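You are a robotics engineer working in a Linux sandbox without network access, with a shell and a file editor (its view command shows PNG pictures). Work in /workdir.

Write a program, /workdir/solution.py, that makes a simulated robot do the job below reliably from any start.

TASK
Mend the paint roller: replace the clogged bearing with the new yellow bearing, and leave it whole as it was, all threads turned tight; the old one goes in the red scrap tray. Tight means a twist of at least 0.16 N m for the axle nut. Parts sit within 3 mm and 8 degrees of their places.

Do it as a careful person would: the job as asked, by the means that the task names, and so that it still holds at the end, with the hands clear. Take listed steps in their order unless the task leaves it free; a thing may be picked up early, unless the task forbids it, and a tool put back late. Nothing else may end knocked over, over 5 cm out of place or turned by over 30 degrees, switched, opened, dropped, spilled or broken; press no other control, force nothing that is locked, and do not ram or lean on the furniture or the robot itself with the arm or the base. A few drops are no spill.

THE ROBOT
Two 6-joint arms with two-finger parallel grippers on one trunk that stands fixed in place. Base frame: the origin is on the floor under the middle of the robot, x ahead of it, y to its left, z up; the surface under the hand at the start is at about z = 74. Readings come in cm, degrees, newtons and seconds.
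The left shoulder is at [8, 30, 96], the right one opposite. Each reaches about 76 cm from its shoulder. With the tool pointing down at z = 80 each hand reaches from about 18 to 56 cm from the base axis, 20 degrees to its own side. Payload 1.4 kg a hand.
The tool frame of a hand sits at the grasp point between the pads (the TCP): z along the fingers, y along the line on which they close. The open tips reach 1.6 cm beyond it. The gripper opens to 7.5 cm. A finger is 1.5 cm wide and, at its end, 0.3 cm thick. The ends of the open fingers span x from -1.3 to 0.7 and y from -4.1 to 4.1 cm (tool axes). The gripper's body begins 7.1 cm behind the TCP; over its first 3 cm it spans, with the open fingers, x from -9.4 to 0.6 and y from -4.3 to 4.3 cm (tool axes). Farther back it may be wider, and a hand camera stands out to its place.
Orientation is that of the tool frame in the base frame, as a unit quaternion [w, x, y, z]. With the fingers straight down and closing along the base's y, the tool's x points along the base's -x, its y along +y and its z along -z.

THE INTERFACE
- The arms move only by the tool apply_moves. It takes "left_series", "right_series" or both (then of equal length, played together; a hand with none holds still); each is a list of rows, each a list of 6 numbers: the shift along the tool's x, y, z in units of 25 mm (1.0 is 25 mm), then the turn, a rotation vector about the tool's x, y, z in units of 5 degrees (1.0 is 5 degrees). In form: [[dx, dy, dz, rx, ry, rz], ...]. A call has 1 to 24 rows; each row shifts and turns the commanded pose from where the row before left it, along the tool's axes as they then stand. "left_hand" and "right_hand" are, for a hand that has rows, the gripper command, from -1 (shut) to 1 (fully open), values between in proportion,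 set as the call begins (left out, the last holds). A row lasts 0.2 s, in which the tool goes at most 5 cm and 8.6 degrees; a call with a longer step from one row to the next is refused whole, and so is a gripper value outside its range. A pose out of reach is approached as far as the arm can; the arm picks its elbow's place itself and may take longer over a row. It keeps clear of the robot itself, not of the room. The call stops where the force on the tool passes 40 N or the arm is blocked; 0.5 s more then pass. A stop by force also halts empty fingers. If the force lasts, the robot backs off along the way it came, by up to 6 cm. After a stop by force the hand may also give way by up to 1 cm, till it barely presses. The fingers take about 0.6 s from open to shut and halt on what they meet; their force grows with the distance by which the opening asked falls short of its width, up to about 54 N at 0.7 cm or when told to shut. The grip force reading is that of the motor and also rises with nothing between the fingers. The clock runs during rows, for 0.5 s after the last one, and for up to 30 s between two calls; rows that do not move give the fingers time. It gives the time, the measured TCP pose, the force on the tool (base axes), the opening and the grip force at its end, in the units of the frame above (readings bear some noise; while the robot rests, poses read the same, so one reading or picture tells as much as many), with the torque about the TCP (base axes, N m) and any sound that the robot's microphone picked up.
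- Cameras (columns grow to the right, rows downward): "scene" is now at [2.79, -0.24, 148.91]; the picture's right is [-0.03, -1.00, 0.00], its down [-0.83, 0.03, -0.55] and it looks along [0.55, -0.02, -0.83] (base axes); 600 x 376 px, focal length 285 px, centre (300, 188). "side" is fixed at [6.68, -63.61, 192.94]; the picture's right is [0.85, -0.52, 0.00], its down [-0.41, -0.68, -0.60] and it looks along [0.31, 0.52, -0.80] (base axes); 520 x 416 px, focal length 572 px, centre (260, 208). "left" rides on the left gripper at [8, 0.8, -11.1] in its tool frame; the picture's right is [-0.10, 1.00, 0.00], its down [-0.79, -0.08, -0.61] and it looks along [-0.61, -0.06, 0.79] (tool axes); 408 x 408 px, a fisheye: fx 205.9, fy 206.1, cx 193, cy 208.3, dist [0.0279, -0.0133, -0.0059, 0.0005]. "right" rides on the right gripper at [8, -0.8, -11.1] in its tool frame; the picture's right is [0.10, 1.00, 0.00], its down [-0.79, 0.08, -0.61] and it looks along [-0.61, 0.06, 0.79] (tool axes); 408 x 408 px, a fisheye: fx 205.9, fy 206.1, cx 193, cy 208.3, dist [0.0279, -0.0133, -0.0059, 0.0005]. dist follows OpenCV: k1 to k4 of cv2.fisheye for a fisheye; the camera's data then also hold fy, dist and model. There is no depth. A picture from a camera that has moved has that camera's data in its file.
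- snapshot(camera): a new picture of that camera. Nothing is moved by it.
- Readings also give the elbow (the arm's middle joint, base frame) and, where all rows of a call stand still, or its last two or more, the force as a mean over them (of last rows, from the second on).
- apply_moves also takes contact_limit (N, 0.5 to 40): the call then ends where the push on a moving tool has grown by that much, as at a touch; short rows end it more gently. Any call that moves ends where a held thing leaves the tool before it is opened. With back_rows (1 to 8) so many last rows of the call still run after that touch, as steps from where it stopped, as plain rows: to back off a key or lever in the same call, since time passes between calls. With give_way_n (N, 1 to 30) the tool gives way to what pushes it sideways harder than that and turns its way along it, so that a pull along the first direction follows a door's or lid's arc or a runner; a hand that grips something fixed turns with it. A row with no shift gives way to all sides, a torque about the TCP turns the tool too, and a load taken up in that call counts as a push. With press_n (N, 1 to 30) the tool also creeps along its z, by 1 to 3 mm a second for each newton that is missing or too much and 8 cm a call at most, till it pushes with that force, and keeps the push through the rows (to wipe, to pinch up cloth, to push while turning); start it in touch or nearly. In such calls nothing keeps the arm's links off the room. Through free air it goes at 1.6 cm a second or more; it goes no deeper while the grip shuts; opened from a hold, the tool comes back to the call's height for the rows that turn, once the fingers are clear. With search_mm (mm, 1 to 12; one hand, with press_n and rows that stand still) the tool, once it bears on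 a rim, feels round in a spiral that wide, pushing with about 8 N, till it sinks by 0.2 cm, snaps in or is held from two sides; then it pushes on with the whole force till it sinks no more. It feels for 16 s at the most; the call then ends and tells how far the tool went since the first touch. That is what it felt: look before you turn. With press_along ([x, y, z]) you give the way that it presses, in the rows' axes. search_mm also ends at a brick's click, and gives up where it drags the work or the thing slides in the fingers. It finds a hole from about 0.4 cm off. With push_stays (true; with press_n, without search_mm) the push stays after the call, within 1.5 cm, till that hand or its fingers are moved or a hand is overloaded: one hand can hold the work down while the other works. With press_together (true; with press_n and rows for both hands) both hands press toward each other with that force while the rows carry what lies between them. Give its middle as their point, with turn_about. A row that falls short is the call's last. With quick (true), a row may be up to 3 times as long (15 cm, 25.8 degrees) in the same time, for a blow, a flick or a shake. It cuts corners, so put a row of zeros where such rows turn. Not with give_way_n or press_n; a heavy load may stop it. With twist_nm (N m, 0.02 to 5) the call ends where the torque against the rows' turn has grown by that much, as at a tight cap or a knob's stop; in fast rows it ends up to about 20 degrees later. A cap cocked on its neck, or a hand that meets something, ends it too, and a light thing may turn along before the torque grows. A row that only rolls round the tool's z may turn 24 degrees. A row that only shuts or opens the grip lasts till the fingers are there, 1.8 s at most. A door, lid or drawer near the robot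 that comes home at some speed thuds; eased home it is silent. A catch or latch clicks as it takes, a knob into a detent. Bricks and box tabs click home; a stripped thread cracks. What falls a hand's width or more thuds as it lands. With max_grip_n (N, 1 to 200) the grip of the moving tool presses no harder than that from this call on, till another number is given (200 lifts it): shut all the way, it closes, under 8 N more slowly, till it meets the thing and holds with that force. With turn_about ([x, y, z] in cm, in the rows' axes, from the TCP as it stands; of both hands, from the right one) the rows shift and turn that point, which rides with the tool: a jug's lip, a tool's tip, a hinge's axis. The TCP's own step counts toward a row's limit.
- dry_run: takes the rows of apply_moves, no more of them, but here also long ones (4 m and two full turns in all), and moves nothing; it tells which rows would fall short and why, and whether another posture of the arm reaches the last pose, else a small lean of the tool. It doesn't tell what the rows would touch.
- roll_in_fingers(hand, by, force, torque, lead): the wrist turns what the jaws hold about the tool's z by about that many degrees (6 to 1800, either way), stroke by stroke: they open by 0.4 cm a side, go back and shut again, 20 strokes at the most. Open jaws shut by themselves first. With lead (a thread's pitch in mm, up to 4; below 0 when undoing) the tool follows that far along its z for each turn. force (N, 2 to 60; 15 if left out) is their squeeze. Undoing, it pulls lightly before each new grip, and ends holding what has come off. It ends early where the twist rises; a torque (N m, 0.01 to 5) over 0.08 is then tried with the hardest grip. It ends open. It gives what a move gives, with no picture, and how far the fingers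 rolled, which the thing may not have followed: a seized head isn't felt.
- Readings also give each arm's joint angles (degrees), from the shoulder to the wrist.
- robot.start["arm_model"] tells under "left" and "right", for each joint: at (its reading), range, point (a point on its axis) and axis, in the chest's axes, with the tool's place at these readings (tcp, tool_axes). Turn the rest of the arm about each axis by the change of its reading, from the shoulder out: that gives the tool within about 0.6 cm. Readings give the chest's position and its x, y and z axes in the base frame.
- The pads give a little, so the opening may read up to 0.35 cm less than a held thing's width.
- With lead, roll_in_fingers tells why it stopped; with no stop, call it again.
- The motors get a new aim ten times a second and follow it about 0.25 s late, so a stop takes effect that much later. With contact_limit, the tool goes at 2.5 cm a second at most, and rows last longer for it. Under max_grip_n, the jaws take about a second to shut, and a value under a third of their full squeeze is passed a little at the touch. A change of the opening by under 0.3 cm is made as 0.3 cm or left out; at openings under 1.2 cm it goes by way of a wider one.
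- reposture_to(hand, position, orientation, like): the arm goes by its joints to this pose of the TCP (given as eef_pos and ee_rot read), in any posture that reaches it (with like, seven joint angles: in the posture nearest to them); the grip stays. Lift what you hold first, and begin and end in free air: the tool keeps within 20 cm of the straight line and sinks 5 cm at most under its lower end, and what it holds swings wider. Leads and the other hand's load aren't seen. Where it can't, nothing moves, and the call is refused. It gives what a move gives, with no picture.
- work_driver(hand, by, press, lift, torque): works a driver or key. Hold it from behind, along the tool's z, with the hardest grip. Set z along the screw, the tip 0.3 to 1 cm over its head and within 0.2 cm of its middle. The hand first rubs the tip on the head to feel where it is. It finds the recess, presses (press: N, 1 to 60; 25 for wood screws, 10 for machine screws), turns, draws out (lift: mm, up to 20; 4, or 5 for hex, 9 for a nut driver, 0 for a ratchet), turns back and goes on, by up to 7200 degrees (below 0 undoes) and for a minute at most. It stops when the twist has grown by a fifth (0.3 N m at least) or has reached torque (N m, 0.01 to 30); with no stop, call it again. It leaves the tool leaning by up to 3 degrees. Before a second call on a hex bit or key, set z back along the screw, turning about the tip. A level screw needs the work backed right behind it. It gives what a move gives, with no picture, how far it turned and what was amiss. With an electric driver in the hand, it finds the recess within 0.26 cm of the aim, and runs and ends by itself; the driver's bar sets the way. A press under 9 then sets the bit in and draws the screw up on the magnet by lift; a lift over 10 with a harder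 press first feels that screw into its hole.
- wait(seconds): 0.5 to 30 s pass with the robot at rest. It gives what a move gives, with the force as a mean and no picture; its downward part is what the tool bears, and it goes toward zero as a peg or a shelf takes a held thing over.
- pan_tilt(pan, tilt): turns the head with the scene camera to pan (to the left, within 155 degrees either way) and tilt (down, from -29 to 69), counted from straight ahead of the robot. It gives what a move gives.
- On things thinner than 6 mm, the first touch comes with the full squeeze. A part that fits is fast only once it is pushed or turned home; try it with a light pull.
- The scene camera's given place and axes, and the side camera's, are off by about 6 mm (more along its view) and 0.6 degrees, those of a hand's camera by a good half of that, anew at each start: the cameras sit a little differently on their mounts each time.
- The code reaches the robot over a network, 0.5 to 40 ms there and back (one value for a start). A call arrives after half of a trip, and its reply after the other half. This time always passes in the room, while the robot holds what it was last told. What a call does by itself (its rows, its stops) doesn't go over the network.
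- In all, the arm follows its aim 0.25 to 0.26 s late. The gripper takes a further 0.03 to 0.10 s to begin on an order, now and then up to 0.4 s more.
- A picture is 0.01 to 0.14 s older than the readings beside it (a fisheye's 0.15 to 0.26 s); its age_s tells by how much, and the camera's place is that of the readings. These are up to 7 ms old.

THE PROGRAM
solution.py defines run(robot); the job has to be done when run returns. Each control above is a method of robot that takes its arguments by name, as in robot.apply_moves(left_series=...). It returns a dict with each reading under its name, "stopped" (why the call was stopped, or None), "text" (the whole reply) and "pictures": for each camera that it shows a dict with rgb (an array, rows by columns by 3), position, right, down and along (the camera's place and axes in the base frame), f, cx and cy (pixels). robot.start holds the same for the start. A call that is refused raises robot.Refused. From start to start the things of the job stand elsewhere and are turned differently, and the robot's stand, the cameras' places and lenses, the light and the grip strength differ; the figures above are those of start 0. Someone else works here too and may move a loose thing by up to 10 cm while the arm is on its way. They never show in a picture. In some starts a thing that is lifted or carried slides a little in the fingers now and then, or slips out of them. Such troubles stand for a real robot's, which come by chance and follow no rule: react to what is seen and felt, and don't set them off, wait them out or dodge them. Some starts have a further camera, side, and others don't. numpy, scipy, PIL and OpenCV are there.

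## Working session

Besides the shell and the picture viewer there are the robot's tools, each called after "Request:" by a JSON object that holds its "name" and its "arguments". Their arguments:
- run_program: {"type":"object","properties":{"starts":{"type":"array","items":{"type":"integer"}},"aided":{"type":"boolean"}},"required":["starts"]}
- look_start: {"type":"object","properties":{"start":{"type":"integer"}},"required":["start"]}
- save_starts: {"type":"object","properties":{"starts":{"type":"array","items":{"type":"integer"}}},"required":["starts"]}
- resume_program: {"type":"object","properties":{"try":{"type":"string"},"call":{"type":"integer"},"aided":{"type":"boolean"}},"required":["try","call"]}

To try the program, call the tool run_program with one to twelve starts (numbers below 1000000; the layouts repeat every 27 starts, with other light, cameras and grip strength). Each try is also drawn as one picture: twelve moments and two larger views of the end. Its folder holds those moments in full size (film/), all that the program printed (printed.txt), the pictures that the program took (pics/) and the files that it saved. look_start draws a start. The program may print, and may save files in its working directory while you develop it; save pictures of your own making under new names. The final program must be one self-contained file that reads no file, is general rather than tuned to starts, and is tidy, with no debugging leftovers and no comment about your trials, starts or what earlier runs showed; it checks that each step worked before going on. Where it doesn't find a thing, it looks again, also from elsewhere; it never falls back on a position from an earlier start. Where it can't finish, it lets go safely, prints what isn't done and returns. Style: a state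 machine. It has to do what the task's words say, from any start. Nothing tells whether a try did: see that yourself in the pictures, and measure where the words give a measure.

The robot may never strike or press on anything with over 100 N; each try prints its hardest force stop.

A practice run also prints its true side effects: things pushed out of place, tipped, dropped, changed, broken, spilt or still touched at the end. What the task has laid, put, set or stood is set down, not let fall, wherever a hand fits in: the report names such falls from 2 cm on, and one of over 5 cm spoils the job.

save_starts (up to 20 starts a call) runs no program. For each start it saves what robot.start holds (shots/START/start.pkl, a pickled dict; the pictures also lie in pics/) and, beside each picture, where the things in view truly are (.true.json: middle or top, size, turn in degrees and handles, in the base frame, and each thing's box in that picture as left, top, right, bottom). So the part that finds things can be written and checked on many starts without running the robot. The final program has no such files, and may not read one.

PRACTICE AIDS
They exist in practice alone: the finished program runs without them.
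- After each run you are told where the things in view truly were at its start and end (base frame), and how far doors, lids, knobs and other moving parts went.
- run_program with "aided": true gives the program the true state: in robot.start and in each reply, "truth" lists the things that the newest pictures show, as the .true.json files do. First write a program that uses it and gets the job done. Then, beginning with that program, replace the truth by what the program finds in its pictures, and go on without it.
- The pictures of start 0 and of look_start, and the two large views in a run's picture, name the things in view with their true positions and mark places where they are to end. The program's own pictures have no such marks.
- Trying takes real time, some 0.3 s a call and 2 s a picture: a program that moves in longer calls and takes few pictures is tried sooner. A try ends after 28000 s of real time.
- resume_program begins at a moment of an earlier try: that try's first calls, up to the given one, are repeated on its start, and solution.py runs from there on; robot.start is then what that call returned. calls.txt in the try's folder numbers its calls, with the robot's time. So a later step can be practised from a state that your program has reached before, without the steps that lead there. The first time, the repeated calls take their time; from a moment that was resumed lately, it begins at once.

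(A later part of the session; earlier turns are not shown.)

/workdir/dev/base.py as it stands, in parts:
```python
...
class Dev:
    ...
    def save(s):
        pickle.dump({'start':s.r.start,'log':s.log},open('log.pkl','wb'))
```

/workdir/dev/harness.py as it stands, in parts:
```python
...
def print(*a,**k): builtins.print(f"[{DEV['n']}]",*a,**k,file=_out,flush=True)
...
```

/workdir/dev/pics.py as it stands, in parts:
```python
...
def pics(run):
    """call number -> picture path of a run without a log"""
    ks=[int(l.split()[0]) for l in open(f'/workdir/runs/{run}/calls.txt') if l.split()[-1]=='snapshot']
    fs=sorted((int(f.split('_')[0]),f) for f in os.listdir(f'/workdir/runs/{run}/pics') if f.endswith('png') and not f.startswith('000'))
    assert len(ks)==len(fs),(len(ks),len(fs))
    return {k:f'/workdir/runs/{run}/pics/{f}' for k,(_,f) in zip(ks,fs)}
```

Request:
{"name": "run_program", "arguments": {"starts": [446,447,448,449,450,451,452,453,454,455,456,457]}}

```text
start 446: the program ran to its end; ended at 1266 s after 849 calls; force stops 0; side effects: none; picture: runs/065_start446/film.png
truly, at the start (base frame, cm): new yellow bearing middle [49.5, 10.9, 75.7], turned 29.0 degrees; short roller sleeve middle [48.0, 23.0, 83.3], turned -90.0 degrees; black end bearing middle [48.0, 23.0, 88.3], turned -90.0 degrees; axle nut middle [48.0, 23.0, 89.7], turned -90.0 degrees; clogged bearing middle [48.0, 23.0, 78.7], turned -90.0 degrees; roller scrap top [56.0, -28.5, 75.3], turned -90.0 degrees; red scrap tray middle [56.0, -28.5, 76.0], turned -90.0 degrees; clamped roller frame middle [55.7, 23.0, 82.6], turned -90.0 degrees; roller work board middle [57.0, -3.0, 74.4], turned -90.0 degrees; wax pot middle [79.7, 32.0,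 77.1], turned -90.0 degrees; green touch-up pot middle [79.7, 24.0, 77.5], turned -90.0 degrees
truly, at the end (base frame, cm): new yellow bearing middle [48.0, 23.1, 78.7], turned 13.0 degrees; short roller sleeve middle [48.0, 23.0, 83.3], turned -126.0 degrees; black end bearing middle [48.1, 23.0, 88.3], turned -78.0 degrees; axle nut middle [48.0, 23.0, 89.7], turned -93.0 degrees; clogged bearing middle [56.1, -28.7, 76.1], turned -97.0 degrees; roller scrap top [56.0, -28.5, 75.3], turned -90.0 degrees; red scrap tray middle [56.0, -28.5, 76.0], turned -90.0 degrees; clamped roller frame middle [55.8, 23.0, 82.6], turned -90.0 degrees
Done: the roller is whole with its new bearing, its nut is tight (0.40 N m), and the clogged bearing is in the tray.

start 447: the program ran to its end; ended at 1285 s after 861 calls; force stops 0; side effects: none; picture: runs/065_start447/film.png
truly, at the start (base frame, cm): new yellow bearing middle [39.8, 6.5, 75.7], turned -14.0 degrees; short roller sleeve middle [43.0, 23.0, 83.3], turned -90.0 degrees; black end bearing middle [43.0, 23.0, 88.3], turned -90.0 degrees; axle nut middle [43.0, 23.0, 89.7], turned -90.0 degrees; clogged bearing middle [43.0, 23.0, 78.7], turned -90.0 degrees; roller scrap top [51.0, -28.5, 75.3], turned -90.0 degrees; red scrap tray middle [51.0, -28.5, 76.0], turned -90.0 degrees; clamped roller frame middle [50.7, 23.0, 82.6], turned -90.0 degrees; roller work board middle [52.0, -3.0, 74.4], turned -90.0 degrees; wax pot middle [74.7, 32.0, 77.1], turned -90.0 degrees; green touch-up pot middle [74.7, 24.0, 77.5], turned -90.0 degrees
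truly, at the end (base frame, cm): new yellow bearing middle [43.0, 23.1, 78.7], turned -53.0 degrees; short roller sleeve middle [42.9, 22.9, 83.3], turned -83.0 degrees; black end bearing middle [43.0, 23.0, 88.3], turned -77.0 degrees; axle nut middle [43.0, 23.0, 89.7], turned -77.0 degrees; clogged bearing middle [50.8, -28.6, 76.1], turned -87.0 degrees; roller scrap top [51.0, -28.5, 75.3], turned -90.0 degrees; red scrap tray middle [51.0, -28.5, 76.0], turned -90.0 degrees; clamped roller frame middle [50.8, 23.0, 82.6], turned -90.0 degrees
Done: the roller is whole with its new bearing, its nut is tight (0.36 N m), and the clogged bearing is in the tray.

start 448: the program ran to its end; ended at 1344 s after 908 calls; force stops 0; side effects: none; picture: runs/065_start448/film.png
truly, at the start (base frame, cm): new yellow bearing middle [48.0, -2.5, 75.7], turned 119.0 degrees; short roller sleeve middle [48.0, 18.0, 83.3], turned -90.0 degrees; black end bearing middle [48.0, 18.0, 88.3], turned -90.0 degrees; axle nut middle [48.0, 18.0, 89.7], turned -90.0 degrees; clogged bearing middle [48.0, 18.0, 78.7], turned -90.0 degrees; roller scrap top [56.0, -33.5, 75.3], turned -90.0 degrees; red scrap tray middle [56.0, -33.5, 76.0], turned -90.0 degrees; clamped roller frame middle [55.7, 18.0, 82.6], turned -90.0 degrees; roller work board middle [57.0, -8.0, 74.4], turned -90.0 degrees; wax pot middle [79.7, 27.0, 77.1], turned -90.0 degrees; green touch-up pot middle [79.7, 19.0, 77.5], turned -90.0 degrees
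truly, at the end (base frame, cm): new yellow bearing middle [47.9, 18.1, 78.7], turned 133.0 degrees; short roller sleeve middle [47.8, 18.0, 83.3], turned -78.0 degrees; black end bearing middle [48.0, 18.0, 88.3], turned -85.0 degrees; axle nut middle [48.0, 18.0, 89.7], turned -84.0 degrees; clogged bearing middle [56.4, -33.7, 76.1], turned 166.0 degrees; roller scrap top [56.0, -33.5, 75.3], turned -90.0 degrees; red scrap tray middle [56.0, -33.5, 76.0], turned -90.0 degrees; clamped roller frame middle [55.7, 18.0, 82.6], turned -90.0 degrees
Trouble: the new bearing is not where it was.
Done: the roller is whole with its new bearing, its nut is tight (0.38 N m), and the clogged bearing is in the tray.

start 449: the program ran to its end; ended at 1541 s after 1043 calls; force stops 0; side effects: none; picture: runs/065_start449/film.png
truly, at the start (base frame, cm): new yellow bearing middle [33.7, 7.9, 75.7], turned -143.0 degrees; short roller sleeve middle [38.0, 23.0, 83.3], turned -90.0 degrees; black end bearing middle [38.0, 23.0, 88.3], turned -90.0 degrees; axle nut middle [38.0, 23.0, 89.7], turned -90.0 degrees; clogged bearing middle [38.0, 23.0, 78.7], turned -90.0 degrees; roller scrap top [46.0, -28.5, 75.3], turned -90.0 degrees; red scrap tray middle [46.0, -28.5, 76.0], turned -90.0 degrees; clamped roller frame middle [45.7, 23.0, 82.6], turned -90.0 degrees; roller work board middle [47.0, -3.0, 74.4], turned -90.0 degrees; wax pot middle [69.7, 32.0, 77.1], turned -90.0 degrees; green touch-up pot middle [69.7, 24.0, 77.5], turned -90.0 degrees; blue touch-up pot middle [79.7, 32.0, 77.5], turned -90.0 degrees; orange touch-up pot middle [79.7, 24.0, 77.5], turned -90.0 degrees; touch-up goods board middle [79.7, 28.0, 74.4],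 turned -90.0 degrees
truly, at the end (base frame, cm): new yellow bearing middle [38.1, 22.9, 78.7], turned -178.0 degrees; short roller sleeve middle [37.9, 22.9, 83.3], turned -85.0 degrees; black end bearing middle [38.1, 23.0, 88.3], turned -79.0 degrees; axle nut middle [38.0, 23.0, 89.7], turned -75.0 degrees; clogged bearing middle [45.9, -28.7, 76.1], turned -147.0 degrees; roller scrap top [46.0, -28.5, 75.3], turned -90.0 degrees; red scrap tray middle [46.0, -28.5, 76.0], turned -90.0 degrees; clamped roller frame middle [45.8, 23.0, 82.6], turned -90.0 degrees
Trouble: the clogged bearing has slid in the fingers.
Trouble: the clogged bearing has slid in the fingers.
Trouble: the clogged bearing has slid in the fingers.
Trouble: the right arm was stopped: stopped in row 6 (right hand): the held thing left the tool; the commanded pose is now the measured one.
Done: the roller is whole with its new bearing, its nut is tight (0.35 N m), and the clogged bearing is in the tray.

start 450: the program ran to its end; ended at 1330 s after 884 calls; force stops 0; side effects: none; picture: runs/065_start450/film.png
truly, at the start (base frame, cm): new yellow bearing middle [43.1, 8.5, 75.7], turned -60.0 degrees; short roller sleeve middle [48.0, 28.0, 83.3], turned -90.0 degrees; black end bearing middle [48.0, 28.0, 88.3], turned -90.0 degrees; axle nut middle [48.0, 28.0, 89.7], turned -90.0 degrees; clogged bearing middle [48.0, 28.0, 78.7], turned -90.0 degrees; roller scrap top [56.0, -23.5, 75.3], turned -90.0 degrees; red scrap tray middle [56.0, -23.5, 76.0], turned -90.0 degrees; roller work board middle [57.0, 2.0, 74.4], turned -90.0 degrees
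truly, at the end (base frame, cm): new yellow bearing middle [48.0, 28.1, 78.7], turned -30.0 degrees; short roller sleeve middle [47.9, 28.0, 83.3], turned -85.0 degrees; black end bearing middle [48.0, 28.1, 88.3], turned -69.0 degrees; axle nut middle [48.0, 28.0, 89.7], turned -85.0 degrees; clogged bearing middle [56.1, -23.7, 76.1], turned -96.0 degrees; roller scrap top [56.0, -23.5, 75.3], turned -90.0 degrees; red scrap tray middle [56.0, -23.5, 76.0], turned -90.0 degrees
Trouble: the left arm was stopped: stopped in row 6 (left hand): the held thing left the tool; the commanded pose is now the measured one.
Done: the roller is whole with its new bearing, its nut is tight (0.48 N m), and the clogged bearing is in the tray.

start 451: the program ran to its end; ended at 1274 s after 850 calls; force stops 0; side effects: none; picture: runs/065_start451/film.png
truly, at the start (base frame, cm): new yellow bearing middle [48.7, 10.9, 75.7], turned 167.0 degrees; short roller sleeve middle [48.0, 28.0, 83.3], turned -90.0 degrees; black end bearing middle [48.0, 28.0, 88.3], turned -90.0 degrees; axle nut middle [48.0, 28.0, 89.7], turned -90.0 degrees; clogged bearing middle [48.0, 28.0, 78.7], turned -90.0 degrees; roller scrap top [56.0, -23.5, 75.3], turned -90.0 degrees; red scrap tray middle [56.0, -23.5, 76.0], turned -90.0 degrees; roller work board middle [57.0, 2.0, 74.4], turned -90.0 degrees
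truly, at the end (base frame, cm): new yellow bearing middle [48.0, 28.0, 78.7], turned 157.0 degrees; short roller sleeve middle [48.0, 28.1, 83.3], turned -113.0 degrees; black end bearing middle [48.0, 28.1, 88.3], turned -71.0 degrees; axle nut middle [48.0, 28.0, 89.7], turned -93.0 degrees; clogged bearing middle [56.0, -23.7, 76.1], turned -98.0 degrees; roller scrap top [56.0, -23.5, 75.3], turned -90.0 degrees; red scrap tray middle [56.0, -23.5, 76.0], turned -90.0 degrees
Done: the roller is whole with its new bearing, its nut is tight (0.44 N m), and the clogged bearing is in the tray.

start 452: the program ran to its end; ended at 1304 s after 890 calls; force stops 0; side effects: none; picture: runs/065_start452/film.png
truly, at the start (base frame, cm): new yellow bearing middle [41.7, 10.7, 75.7], turned 93.0 degrees; short roller sleeve middle [48.0, 23.0, 83.3], turned -90.0 degrees; black end bearing middle [48.0, 23.0, 88.3], turned -90.0 degrees; axle nut middle [48.0, 23.0, 89.7], turned -90.0 degrees; clogged bearing middle [48.0, 23.0, 78.7], turned -90.0 degrees; roller scrap top [56.0, -28.5, 75.3], turned -90.0 degrees; red scrap tray middle [56.0, -28.5, 76.0], turned -90.0 degrees; clamped roller frame middle [55.7, 23.0, 82.6], turned -90.0 degrees; roller work board middle [57.0, -3.0, 74.4], turned -90.0 degrees; wax pot middle [79.7, 32.0, 77.1], turned -90.0 degrees; green touch-up pot middle [79.7, 24.0, 77.5], turned -90.0 degrees
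truly, at the end (base frame, cm): new yellow bearing middle [48.0, 23.0, 78.7], turned -88.0 degrees; short roller sleeve middle [47.9, 23.0, 83.3], turned -95.0 degrees; black end bearing middle [48.0, 23.0, 88.3], turned -77.0 degrees; axle nut middle [48.0, 23.0, 89.7], turned -93.0 degrees; clogged bearing middle [55.9, -28.7, 76.1], turned 48.0 degrees; roller scrap top [56.0, -28.5, 75.3], turned -90.0 degrees; red scrap tray middle [56.0, -28.5, 76.0], turned -90.0 degrees; clamped roller frame middle [55.7, 23.0, 82.6], turned -90.0 degrees
Done: the roller is whole with its new bearing, its nut is tight (0.44 N m), and the clogged bearing is in the tray.

start 453: the program ran to its end; ended at 1640 s after 1118 calls; force stops 0; side effects: none; picture: runs/065_start453/film.png
truly, at the start (base frame, cm): new yellow bearing middle [54.1, 5.5, 75.7], turned -114.0 degrees; short roller sleeve middle [48.0, 18.0, 83.3], turned -90.0 degrees; black end bearing middle [48.0, 18.0, 88.3], turned -90.0 degrees; axle nut middle [48.0, 18.0, 89.7], turned -90.0 degrees; clogged bearing middle [48.0, 18.0, 78.7], turned -90.0 degrees; roller scrap top [56.0, -33.5, 75.3], turned -90.0 degrees; red scrap tray middle [56.0, -33.5, 76.0], turned -90.0 degrees; clamped roller frame middle [55.7, 18.0, 82.6], turned -90.0 degrees; roller work board middle [57.0, -8.0, 74.4], turned -90.0 degrees; wax pot middle [79.7, 27.0, 77.1], turned -90.0 degrees; green touch-up pot middle [79.7, 19.0, 77.5], turned -90.0 degrees
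truly, at the end (base frame, cm): new yellow bearing middle [48.0, 17.9, 78.7], turned 114.0 degrees; short roller sleeve middle [47.8, 17.8, 83.3], turned -93.0 degrees; black end bearing middle [48.0, 17.9, 88.3], turned -84.0 degrees; axle nut middle [48.0, 17.9, 89.7], turned -40.0 degrees; clogged bearing middle [55.9, -33.5, 76.1], turned -15.0 degrees; roller scrap top [56.0, -33.5, 75.3], turned -90.0 degrees; red scrap tray middle [56.0, -33.5, 76.0], turned -90.0 degrees; clamped roller frame middle [55.7, 17.9, 82.6], turned -90.0 degrees
Trouble: the left arm was stopped: stopped in row 6 (left hand): the held thing left the tool; the commanded pose is now the measured one.
Trouble: the nut is not where it was.
Trouble: the clogged bearing has slid in the fingers.
Trouble: the clogged bearing has slid in the fingers.
Trouble: the clogged bearing has slid in the fingers.
Done: the roller is whole with its new bearing, its nut is tight (0.39 N m), and the clogged bearing is in the tray.

start 454: the program ran to its end; ended at 1250 s after 844 calls; force stops 0; side effects: none; picture: runs/065_start454/film.png
truly, at the start (base frame, cm): new yellow bearing middle [43.1, 14.4, 75.7], turned -36.0 degrees; short roller sleeve middle [43.0, 33.0, 83.3], turned -90.0 degrees; black end bearing middle [43.0, 33.0, 88.3], turned -90.0 degrees; axle nut middle [43.0, 33.0, 89.7], turned -90.0 degrees; clogged bearing middle [43.0, 33.0, 78.7], turned -90.0 degrees; roller scrap top [51.0, -18.5, 75.3], turned -90.0 degrees; red scrap tray middle [51.0, -18.5, 76.0], turned -90.0 degrees; roller work board middle [52.0, 7.0, 74.4], turned -90.0 degrees; clamped roller frame middle [50.7, 33.0, 82.6], turned -90.0 degrees
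truly, at the end (base frame, cm): new yellow bearing middle [42.9, 32.9, 78.7], turned 103.0 degrees; short roller sleeve middle [43.0, 32.9, 83.3], turned -86.0 degrees; black end bearing middle [42.9, 32.9, 88.3], turned -107.0 degrees; axle nut middle [43.0, 32.9, 89.7], turned -80.0 degrees; clogged bearing middle [50.6, -18.9, 76.1], turned 56.0 degrees; roller scrap top [51.0, -18.5, 75.3], turned -90.0 degrees; red scrap tray middle [51.0, -18.5, 76.0], turned -90.0 degrees
Done: the roller is whole with its new bearing, its nut is tight (0.51 N m), and the clogged bearing is in the tray.

start 455: the program ran to its end; ended at 1529 s after 1023 calls; force stops 0; side effects: none; picture: runs/065_start455/film.png
truly, at the start (base frame, cm): new yellow bearing middle [51.9, 3.9, 75.7], turned 60.0 degrees; short roller sleeve middle [48.0, 23.0, 83.3], turned -90.0 degrees; black end bearing middle [48.0, 23.0, 88.3], turned -90.0 degrees; axle nut middle [48.0, 23.0, 89.7], turned -90.0 degrees; clogged bearing middle [48.0, 23.0, 78.7], turned -90.0 degrees; roller scrap top [56.0, -28.5, 75.3], turned -90.0 degrees; red scrap tray middle [56.0, -28.5, 76.0], turned -90.0 degrees; clamped roller frame middle [55.7, 23.0, 82.6], turned -90.0 degrees; roller work board middle [57.0, -3.0, 74.4], turned -90.0 degrees; wax pot middle [79.7, 32.0, 77.1], turned -90.0 degrees; green touch-up pot middle [79.7, 24.0, 77.5], turned -90.0 degrees
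truly, at the end (base frame, cm): new yellow bearing middle [48.0, 23.0, 78.7], turned -57.0 degrees; short roller sleeve middle [47.9, 22.9, 83.3], turned -93.0 degrees; black end bearing middle [48.0, 23.0, 88.3], turned -76.0 degrees; axle nut middle [48.0, 22.9, 89.7], turned -94.0 degrees; clogged bearing middle [55.8, -28.4, 76.1], turned -48.0 degrees; roller scrap top [56.0, -28.5, 75.3], turned -90.0 degrees; red scrap tray middle [56.0, -28.5, 76.0], turned -90.0 degrees; clamped roller frame middle [55.7, 23.0, 82.6], turned -90.0 degrees
Trouble: the clogged bearing has slid in the fingers.
Trouble: the clogged bearing has slid in the fingers.
Trouble: the clogged bearing has slid in the fingers.
Done: the roller is whole with its new bearing, its nut is tight (0.38 N m), and the clogged bearing is in the tray.

start 456: the program ran to its end; ended at 1666 s after 1117 calls; force stops 0; side effects: none; picture: runs/065_start456/film.png
truly, at the start (base frame, cm): new yellow bearing middle [50.2, 6.3, 75.7], turned -93.0 degrees; short roller sleeve middle [48.0, 28.0, 83.3], turned -90.0 degrees; black end bearing middle [48.0, 28.0, 88.3], turned -90.0 degrees; axle nut middle [48.0, 28.0, 89.7], turned -90.0 degrees; clogged bearing middle [48.0, 28.0, 78.7], turned -90.0 degrees; roller scrap top [56.0, -23.5, 75.3], turned -90.0 degrees; red scrap tray middle [56.0, -23.5, 76.0], turned -90.0 degrees; roller work board middle [57.0, 2.0, 74.4], turned -90.0 degrees
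truly, at the end (base frame, cm): new yellow bearing middle [47.9, 28.0, 78.7], turned 158.0 degrees; short roller sleeve middle [47.8, 27.9, 83.3], turned -128.0 degrees; black end bearing middle [48.0, 28.0, 88.3], turned -69.0 degrees; axle nut middle [48.0, 28.0, 89.7], turned -89.0 degrees; clogged bearing middle [55.9, -23.8, 76.1], turned 5.0 degrees; roller scrap top [56.0, -23.5, 75.3], turned -90.0 degrees; red scrap tray middle [56.0, -23.5, 76.0], turned -90.0 degrees
Trouble: the clogged bearing has slid in the fingers.
Trouble: the clogged bearing has slid in the fingers.
Trouble: the clogged bearing has slid in the fingers.
Trouble: the clogged bearing is not where it was.
Done: the roller is whole with its new bearing, its nut is tight (0.46 N m), and the clogged bearing is in the tray.

start 457: the program ran to its end; ended at 1109 s after 751 calls; force stops 0; side effects: roller end is still touched; picture: runs/065_start457/film.png
truly, at the start (base frame, cm): new yellow bearing middle [45.2, -4.6, 75.7], turned 104.0 degrees; short roller sleeve middle [48.0, 18.0, 83.3], turned -90.0 degrees; black end bearing middle [48.0, 18.0, 88.3], turned -90.0 degrees; axle nut middle [48.0, 18.0, 89.7], turned -90.0 degrees; clogged bearing middle [48.0, 18.0, 78.7], turned -90.0 degrees; roller scrap top [56.0, -33.5, 75.3], turned -90.0 degrees; red scrap tray middle [56.0, -33.5, 76.0], turned -90.0 degrees; clamped roller frame middle [55.7, 18.0, 82.6], turned -90.0 degrees; roller work board middle [57.0, -8.0, 74.4], turned -90.0 degrees; wax pot middle [79.7, 27.0, 77.1], turned -90.0 degrees; green touch-up pot middle [79.7, 19.0, 77.5], turned -90.0 degrees
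truly, at the end (base frame, cm): new yellow bearing middle [48.0, 18.0, 78.7], turned -16.0 degrees; orange roller core middle [48.0, 18.1, 83.4], turned -102.0 degrees; short roller sleeve middle [48.0, 18.0, 83.3], turned -99.0 degrees; black end bearing middle [4.0, 9.0, 15.8], turned -135.0 degrees; axle nut middle [52.9, 31.2, 74.7], turned -68.0 degrees; clogged bearing middle [44.0, 2.6, 75.7], turned 33.0 degrees; roller scrap top [56.0, -33.5, 75.3], turned -90.0 degrees; red scrap tray middle [56.0, -33.5, 76.0], turned -90.0 degrees; clamped roller frame middle [55.7, 18.0, 82.6], turned -90.0 degrees
Trouble: the left arm was stopped: stopped in row 10 (left hand): the held thing left the tool; the commanded pose is now the measured one.
Trouble: the end bearing is nowhere in sight.
Trouble: the end bearing is nowhere in sight.
Trouble: the left hand cannot get at the end bearing.
Trouble: the end bearing is nowhere in sight.
Not done: the end bearing is not on the axle; the nut is not on the axle; the nut is not tightened; the clogged bearing is not in the tray
```

```bash
cd /workdir && cmp solution.py <(cat src/*.py) && echo same; cat dev/pics.py; ls runs/065_start457 runs/065_start457/pics | head -20; grep -n -v "apply_moves$\|wait$\|snapshot$" runs/065_start457/calls.txt | head -20
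```

```text
same
import os,re
def pics(run):
    """call number -> picture path of a run without a log"""
    ks=[int(l.split()[0]) for l in open(f'/workdir/runs/{run}/calls.txt') if l.split()[-1]=='snapshot']
    fs=sorted((int(f.split('_')[0]),f) for f in os.listdir(f'/workdir/runs/{run}/pics') if f.endswith('png') and not f.startswith('000'))
    assert len(ks)==len(fs),(len(ks),len(fs))
    return {k:f'/workdir/runs/{run}/pics/{f}' for k,(_,f) in zip(ks,fs)}
runs/065_start457:
calls.txt
film
film.png
pics
printed.txt
solution.py

runs/065_start457/pics:
000_left.json
000_left.png
000_right.json
000_right.png
000_scene.json
000_scene.png
000_side.json
000_side.png
008_scene.json
008_scene.png
014_left.json
5:5 9.4 s pan_tilt
241:241 406.2 s reposture_to
```

View /workdir/runs/065_start457/film.png

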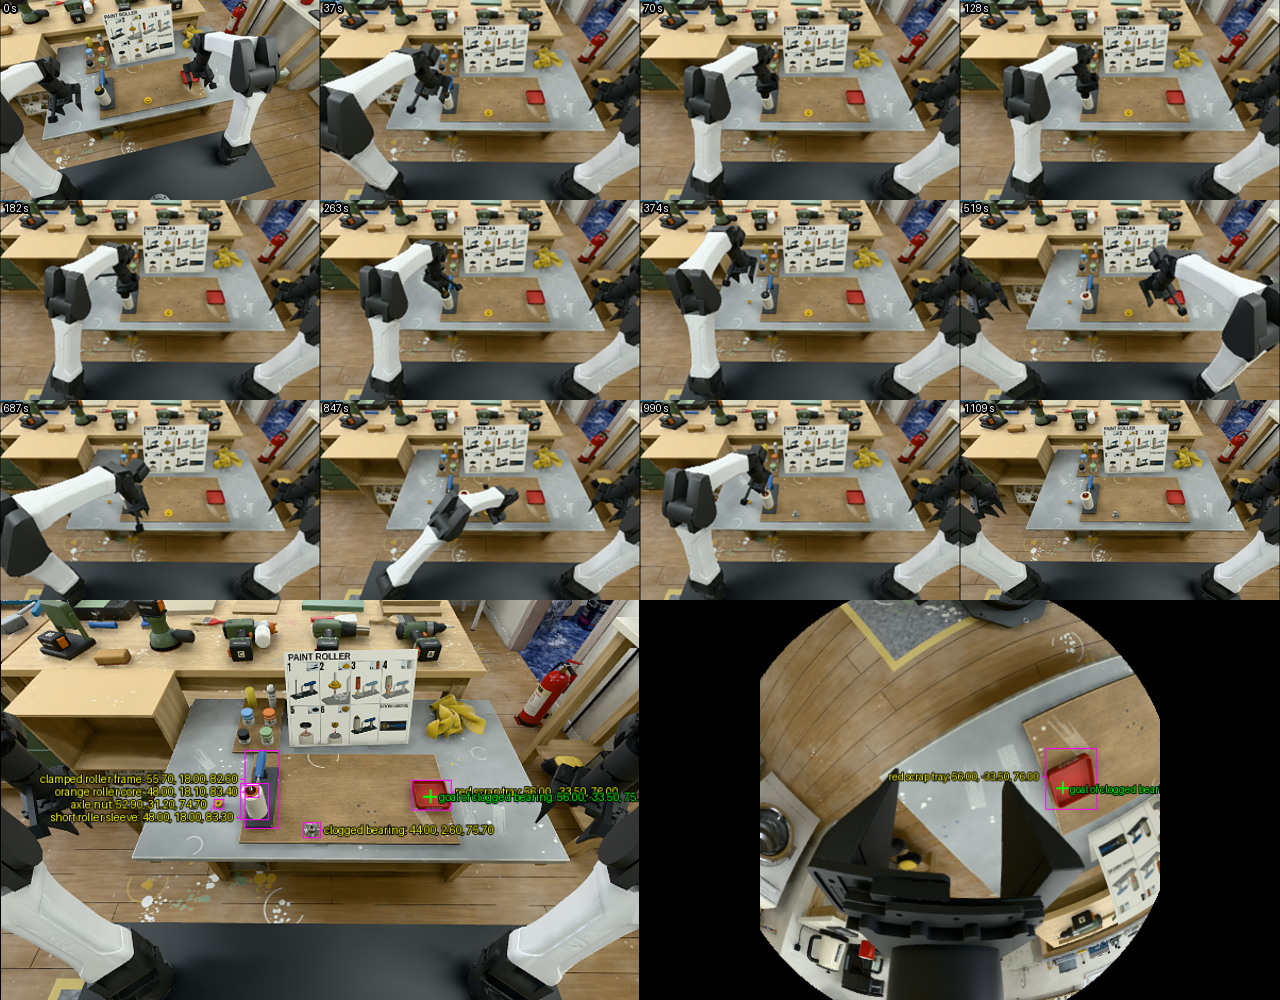

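View /workdir/runs/065_start449/film.png

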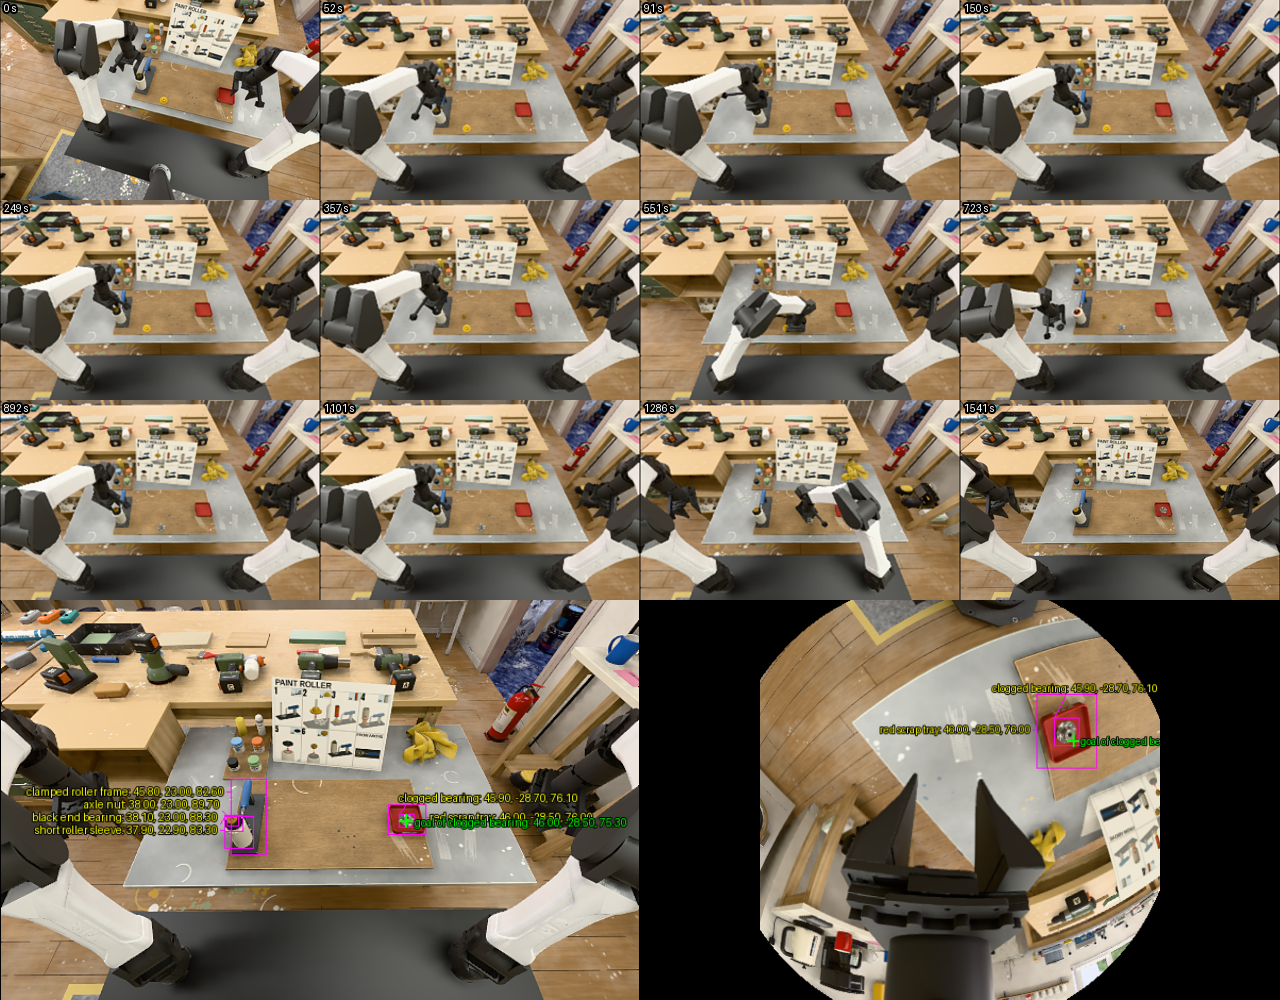

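```bash
cd /workdir && cat > /tmp/m.py <<'E'
import sys; sys.path.insert(0,'/workdir/dev')
from pics import pics
from PIL import Image, ImageDraw
run,a,b,out=sys.argv[1],int(sys.argv[2]),int(sys.argv[3]),sys.argv[4]
P={k:v for k,v in pics(run).items() if a<=k<=b}
print(len(P))
W=8; s=200
im=Image.new('RGB',(W*s,((len(P)+W-1)//W)*s))
for i,(k,f) in enumerate(P.items()):
    c=Image.open(f).convert('RGB').crop((93,110,293,310))
    ImageDraw.Draw(c).text((3,3),f"{k} {f.split('_')[-1][:-4]}",fill=(255,0,0))
    im.paste(c,((i%W)*s,(i//W)*s))
im.save(out)
E
python3 /tmp/m.py 065_start455 780 1023 tmp/m455.png
```

```text
57
```

View /workdir/tmp/m455.png

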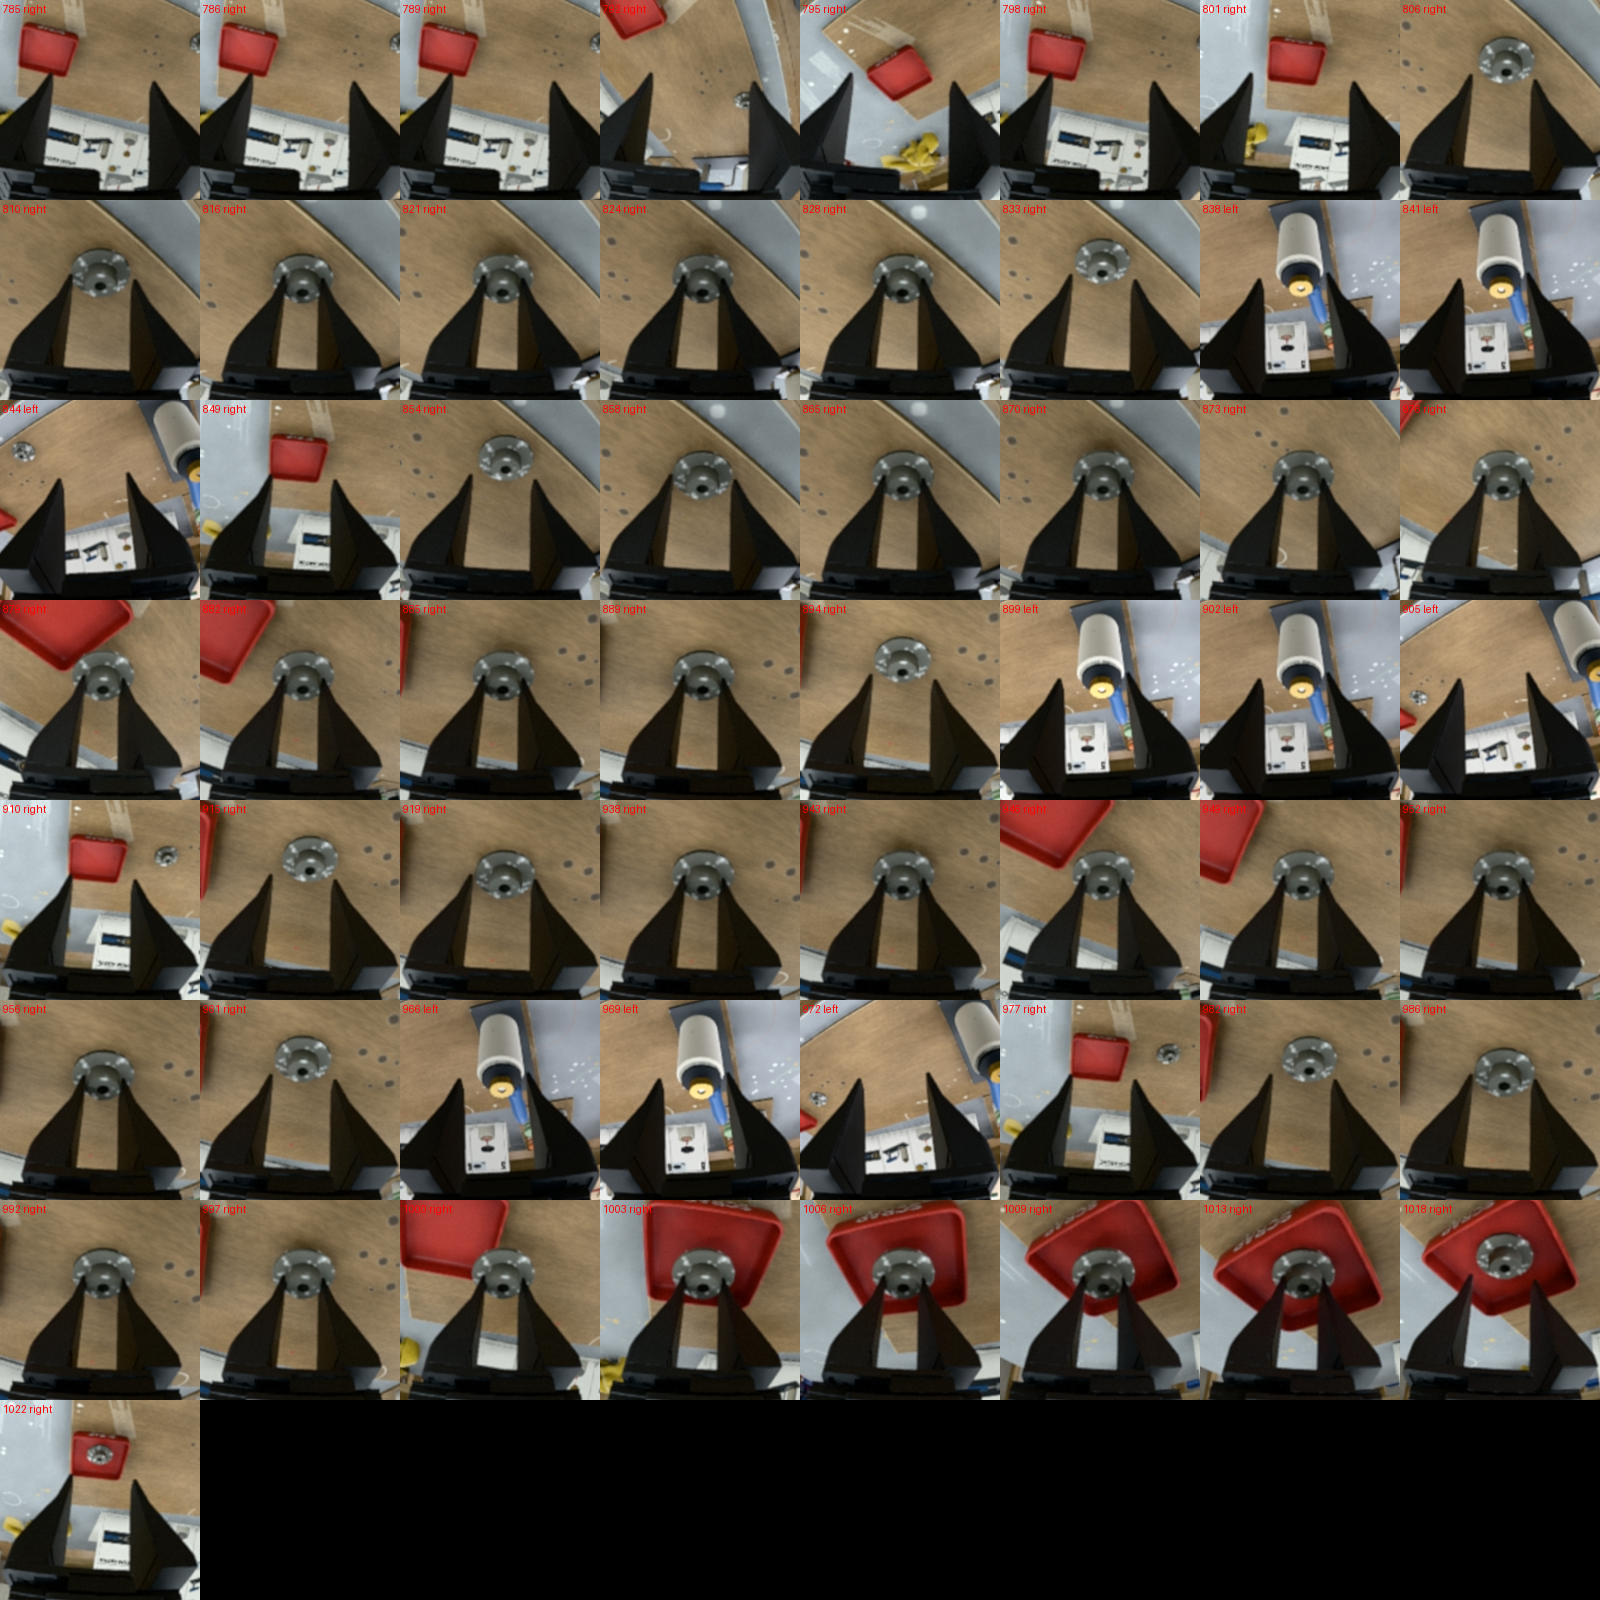

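```bash
cd /workdir && python3 /tmp/m.py 065_start457 205 250 tmp/m457.png; sed -n 222,244p runs/065_start457/calls.txt; for s in 449 450 453; do echo $s; grep -B4 -A1 reposture runs/065_start$s/calls.txt; done
```

```text
11
222 382.1 s wait
223 382.1 s snapshot
224 383.6 s apply_moves
225 386.3 s apply_moves
226 387.1 s apply_moves
227 388.1 s wait
228 388.1 s snapshot
229 390.6 s apply_moves
230 391.6 s wait
231 391.7 s snapshot
232 392.9 s apply_moves
233 393.7 s apply_moves
234 397.0 s apply_moves
235 398.0 s wait
236 398.1 s snapshot
237 400.9 s apply_moves
238 401.9 s wait
239 402.0 s snapshot
240 405.5 s apply_moves
241 406.2 s reposture_to
242 407.2 s apply_moves
243 408.8 s apply_moves
244 410.3 s apply_moves
449
977 1445.8 s apply_moves
978 1446.8 s wait
979 1446.8 s snapshot
980 1448.9 s apply_moves
981 1449.6 s reposture_to
982 1450.5 s apply_moves
450
369 569.0 s snapshot
370 570.2 s apply_moves
371 570.9 s apply_moves
372 573.2 s apply_moves
373 574.0 s reposture_to
374 574.9 s apply_moves
453
580 814.8 s snapshot
581 816.0 s apply_moves
582 816.7 s apply_moves
583 819.7 s apply_moves
584 820.3 s reposture_to
585 821.2 s apply_moves
--
858 1279.2 s apply_moves
859 1281.3 s apply_moves
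860 1282.1 s apply_moves
861 1291.8 s apply_moves
862 1292.5 s reposture_to
863 1293.6 s apply_moves
```

View /workdir/tmp/m457.png

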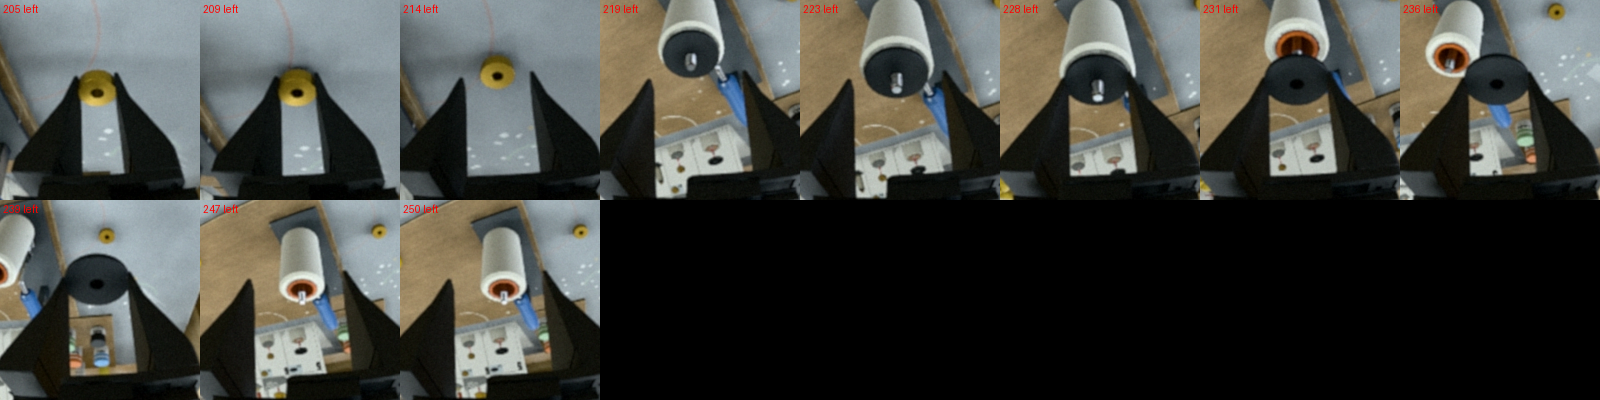

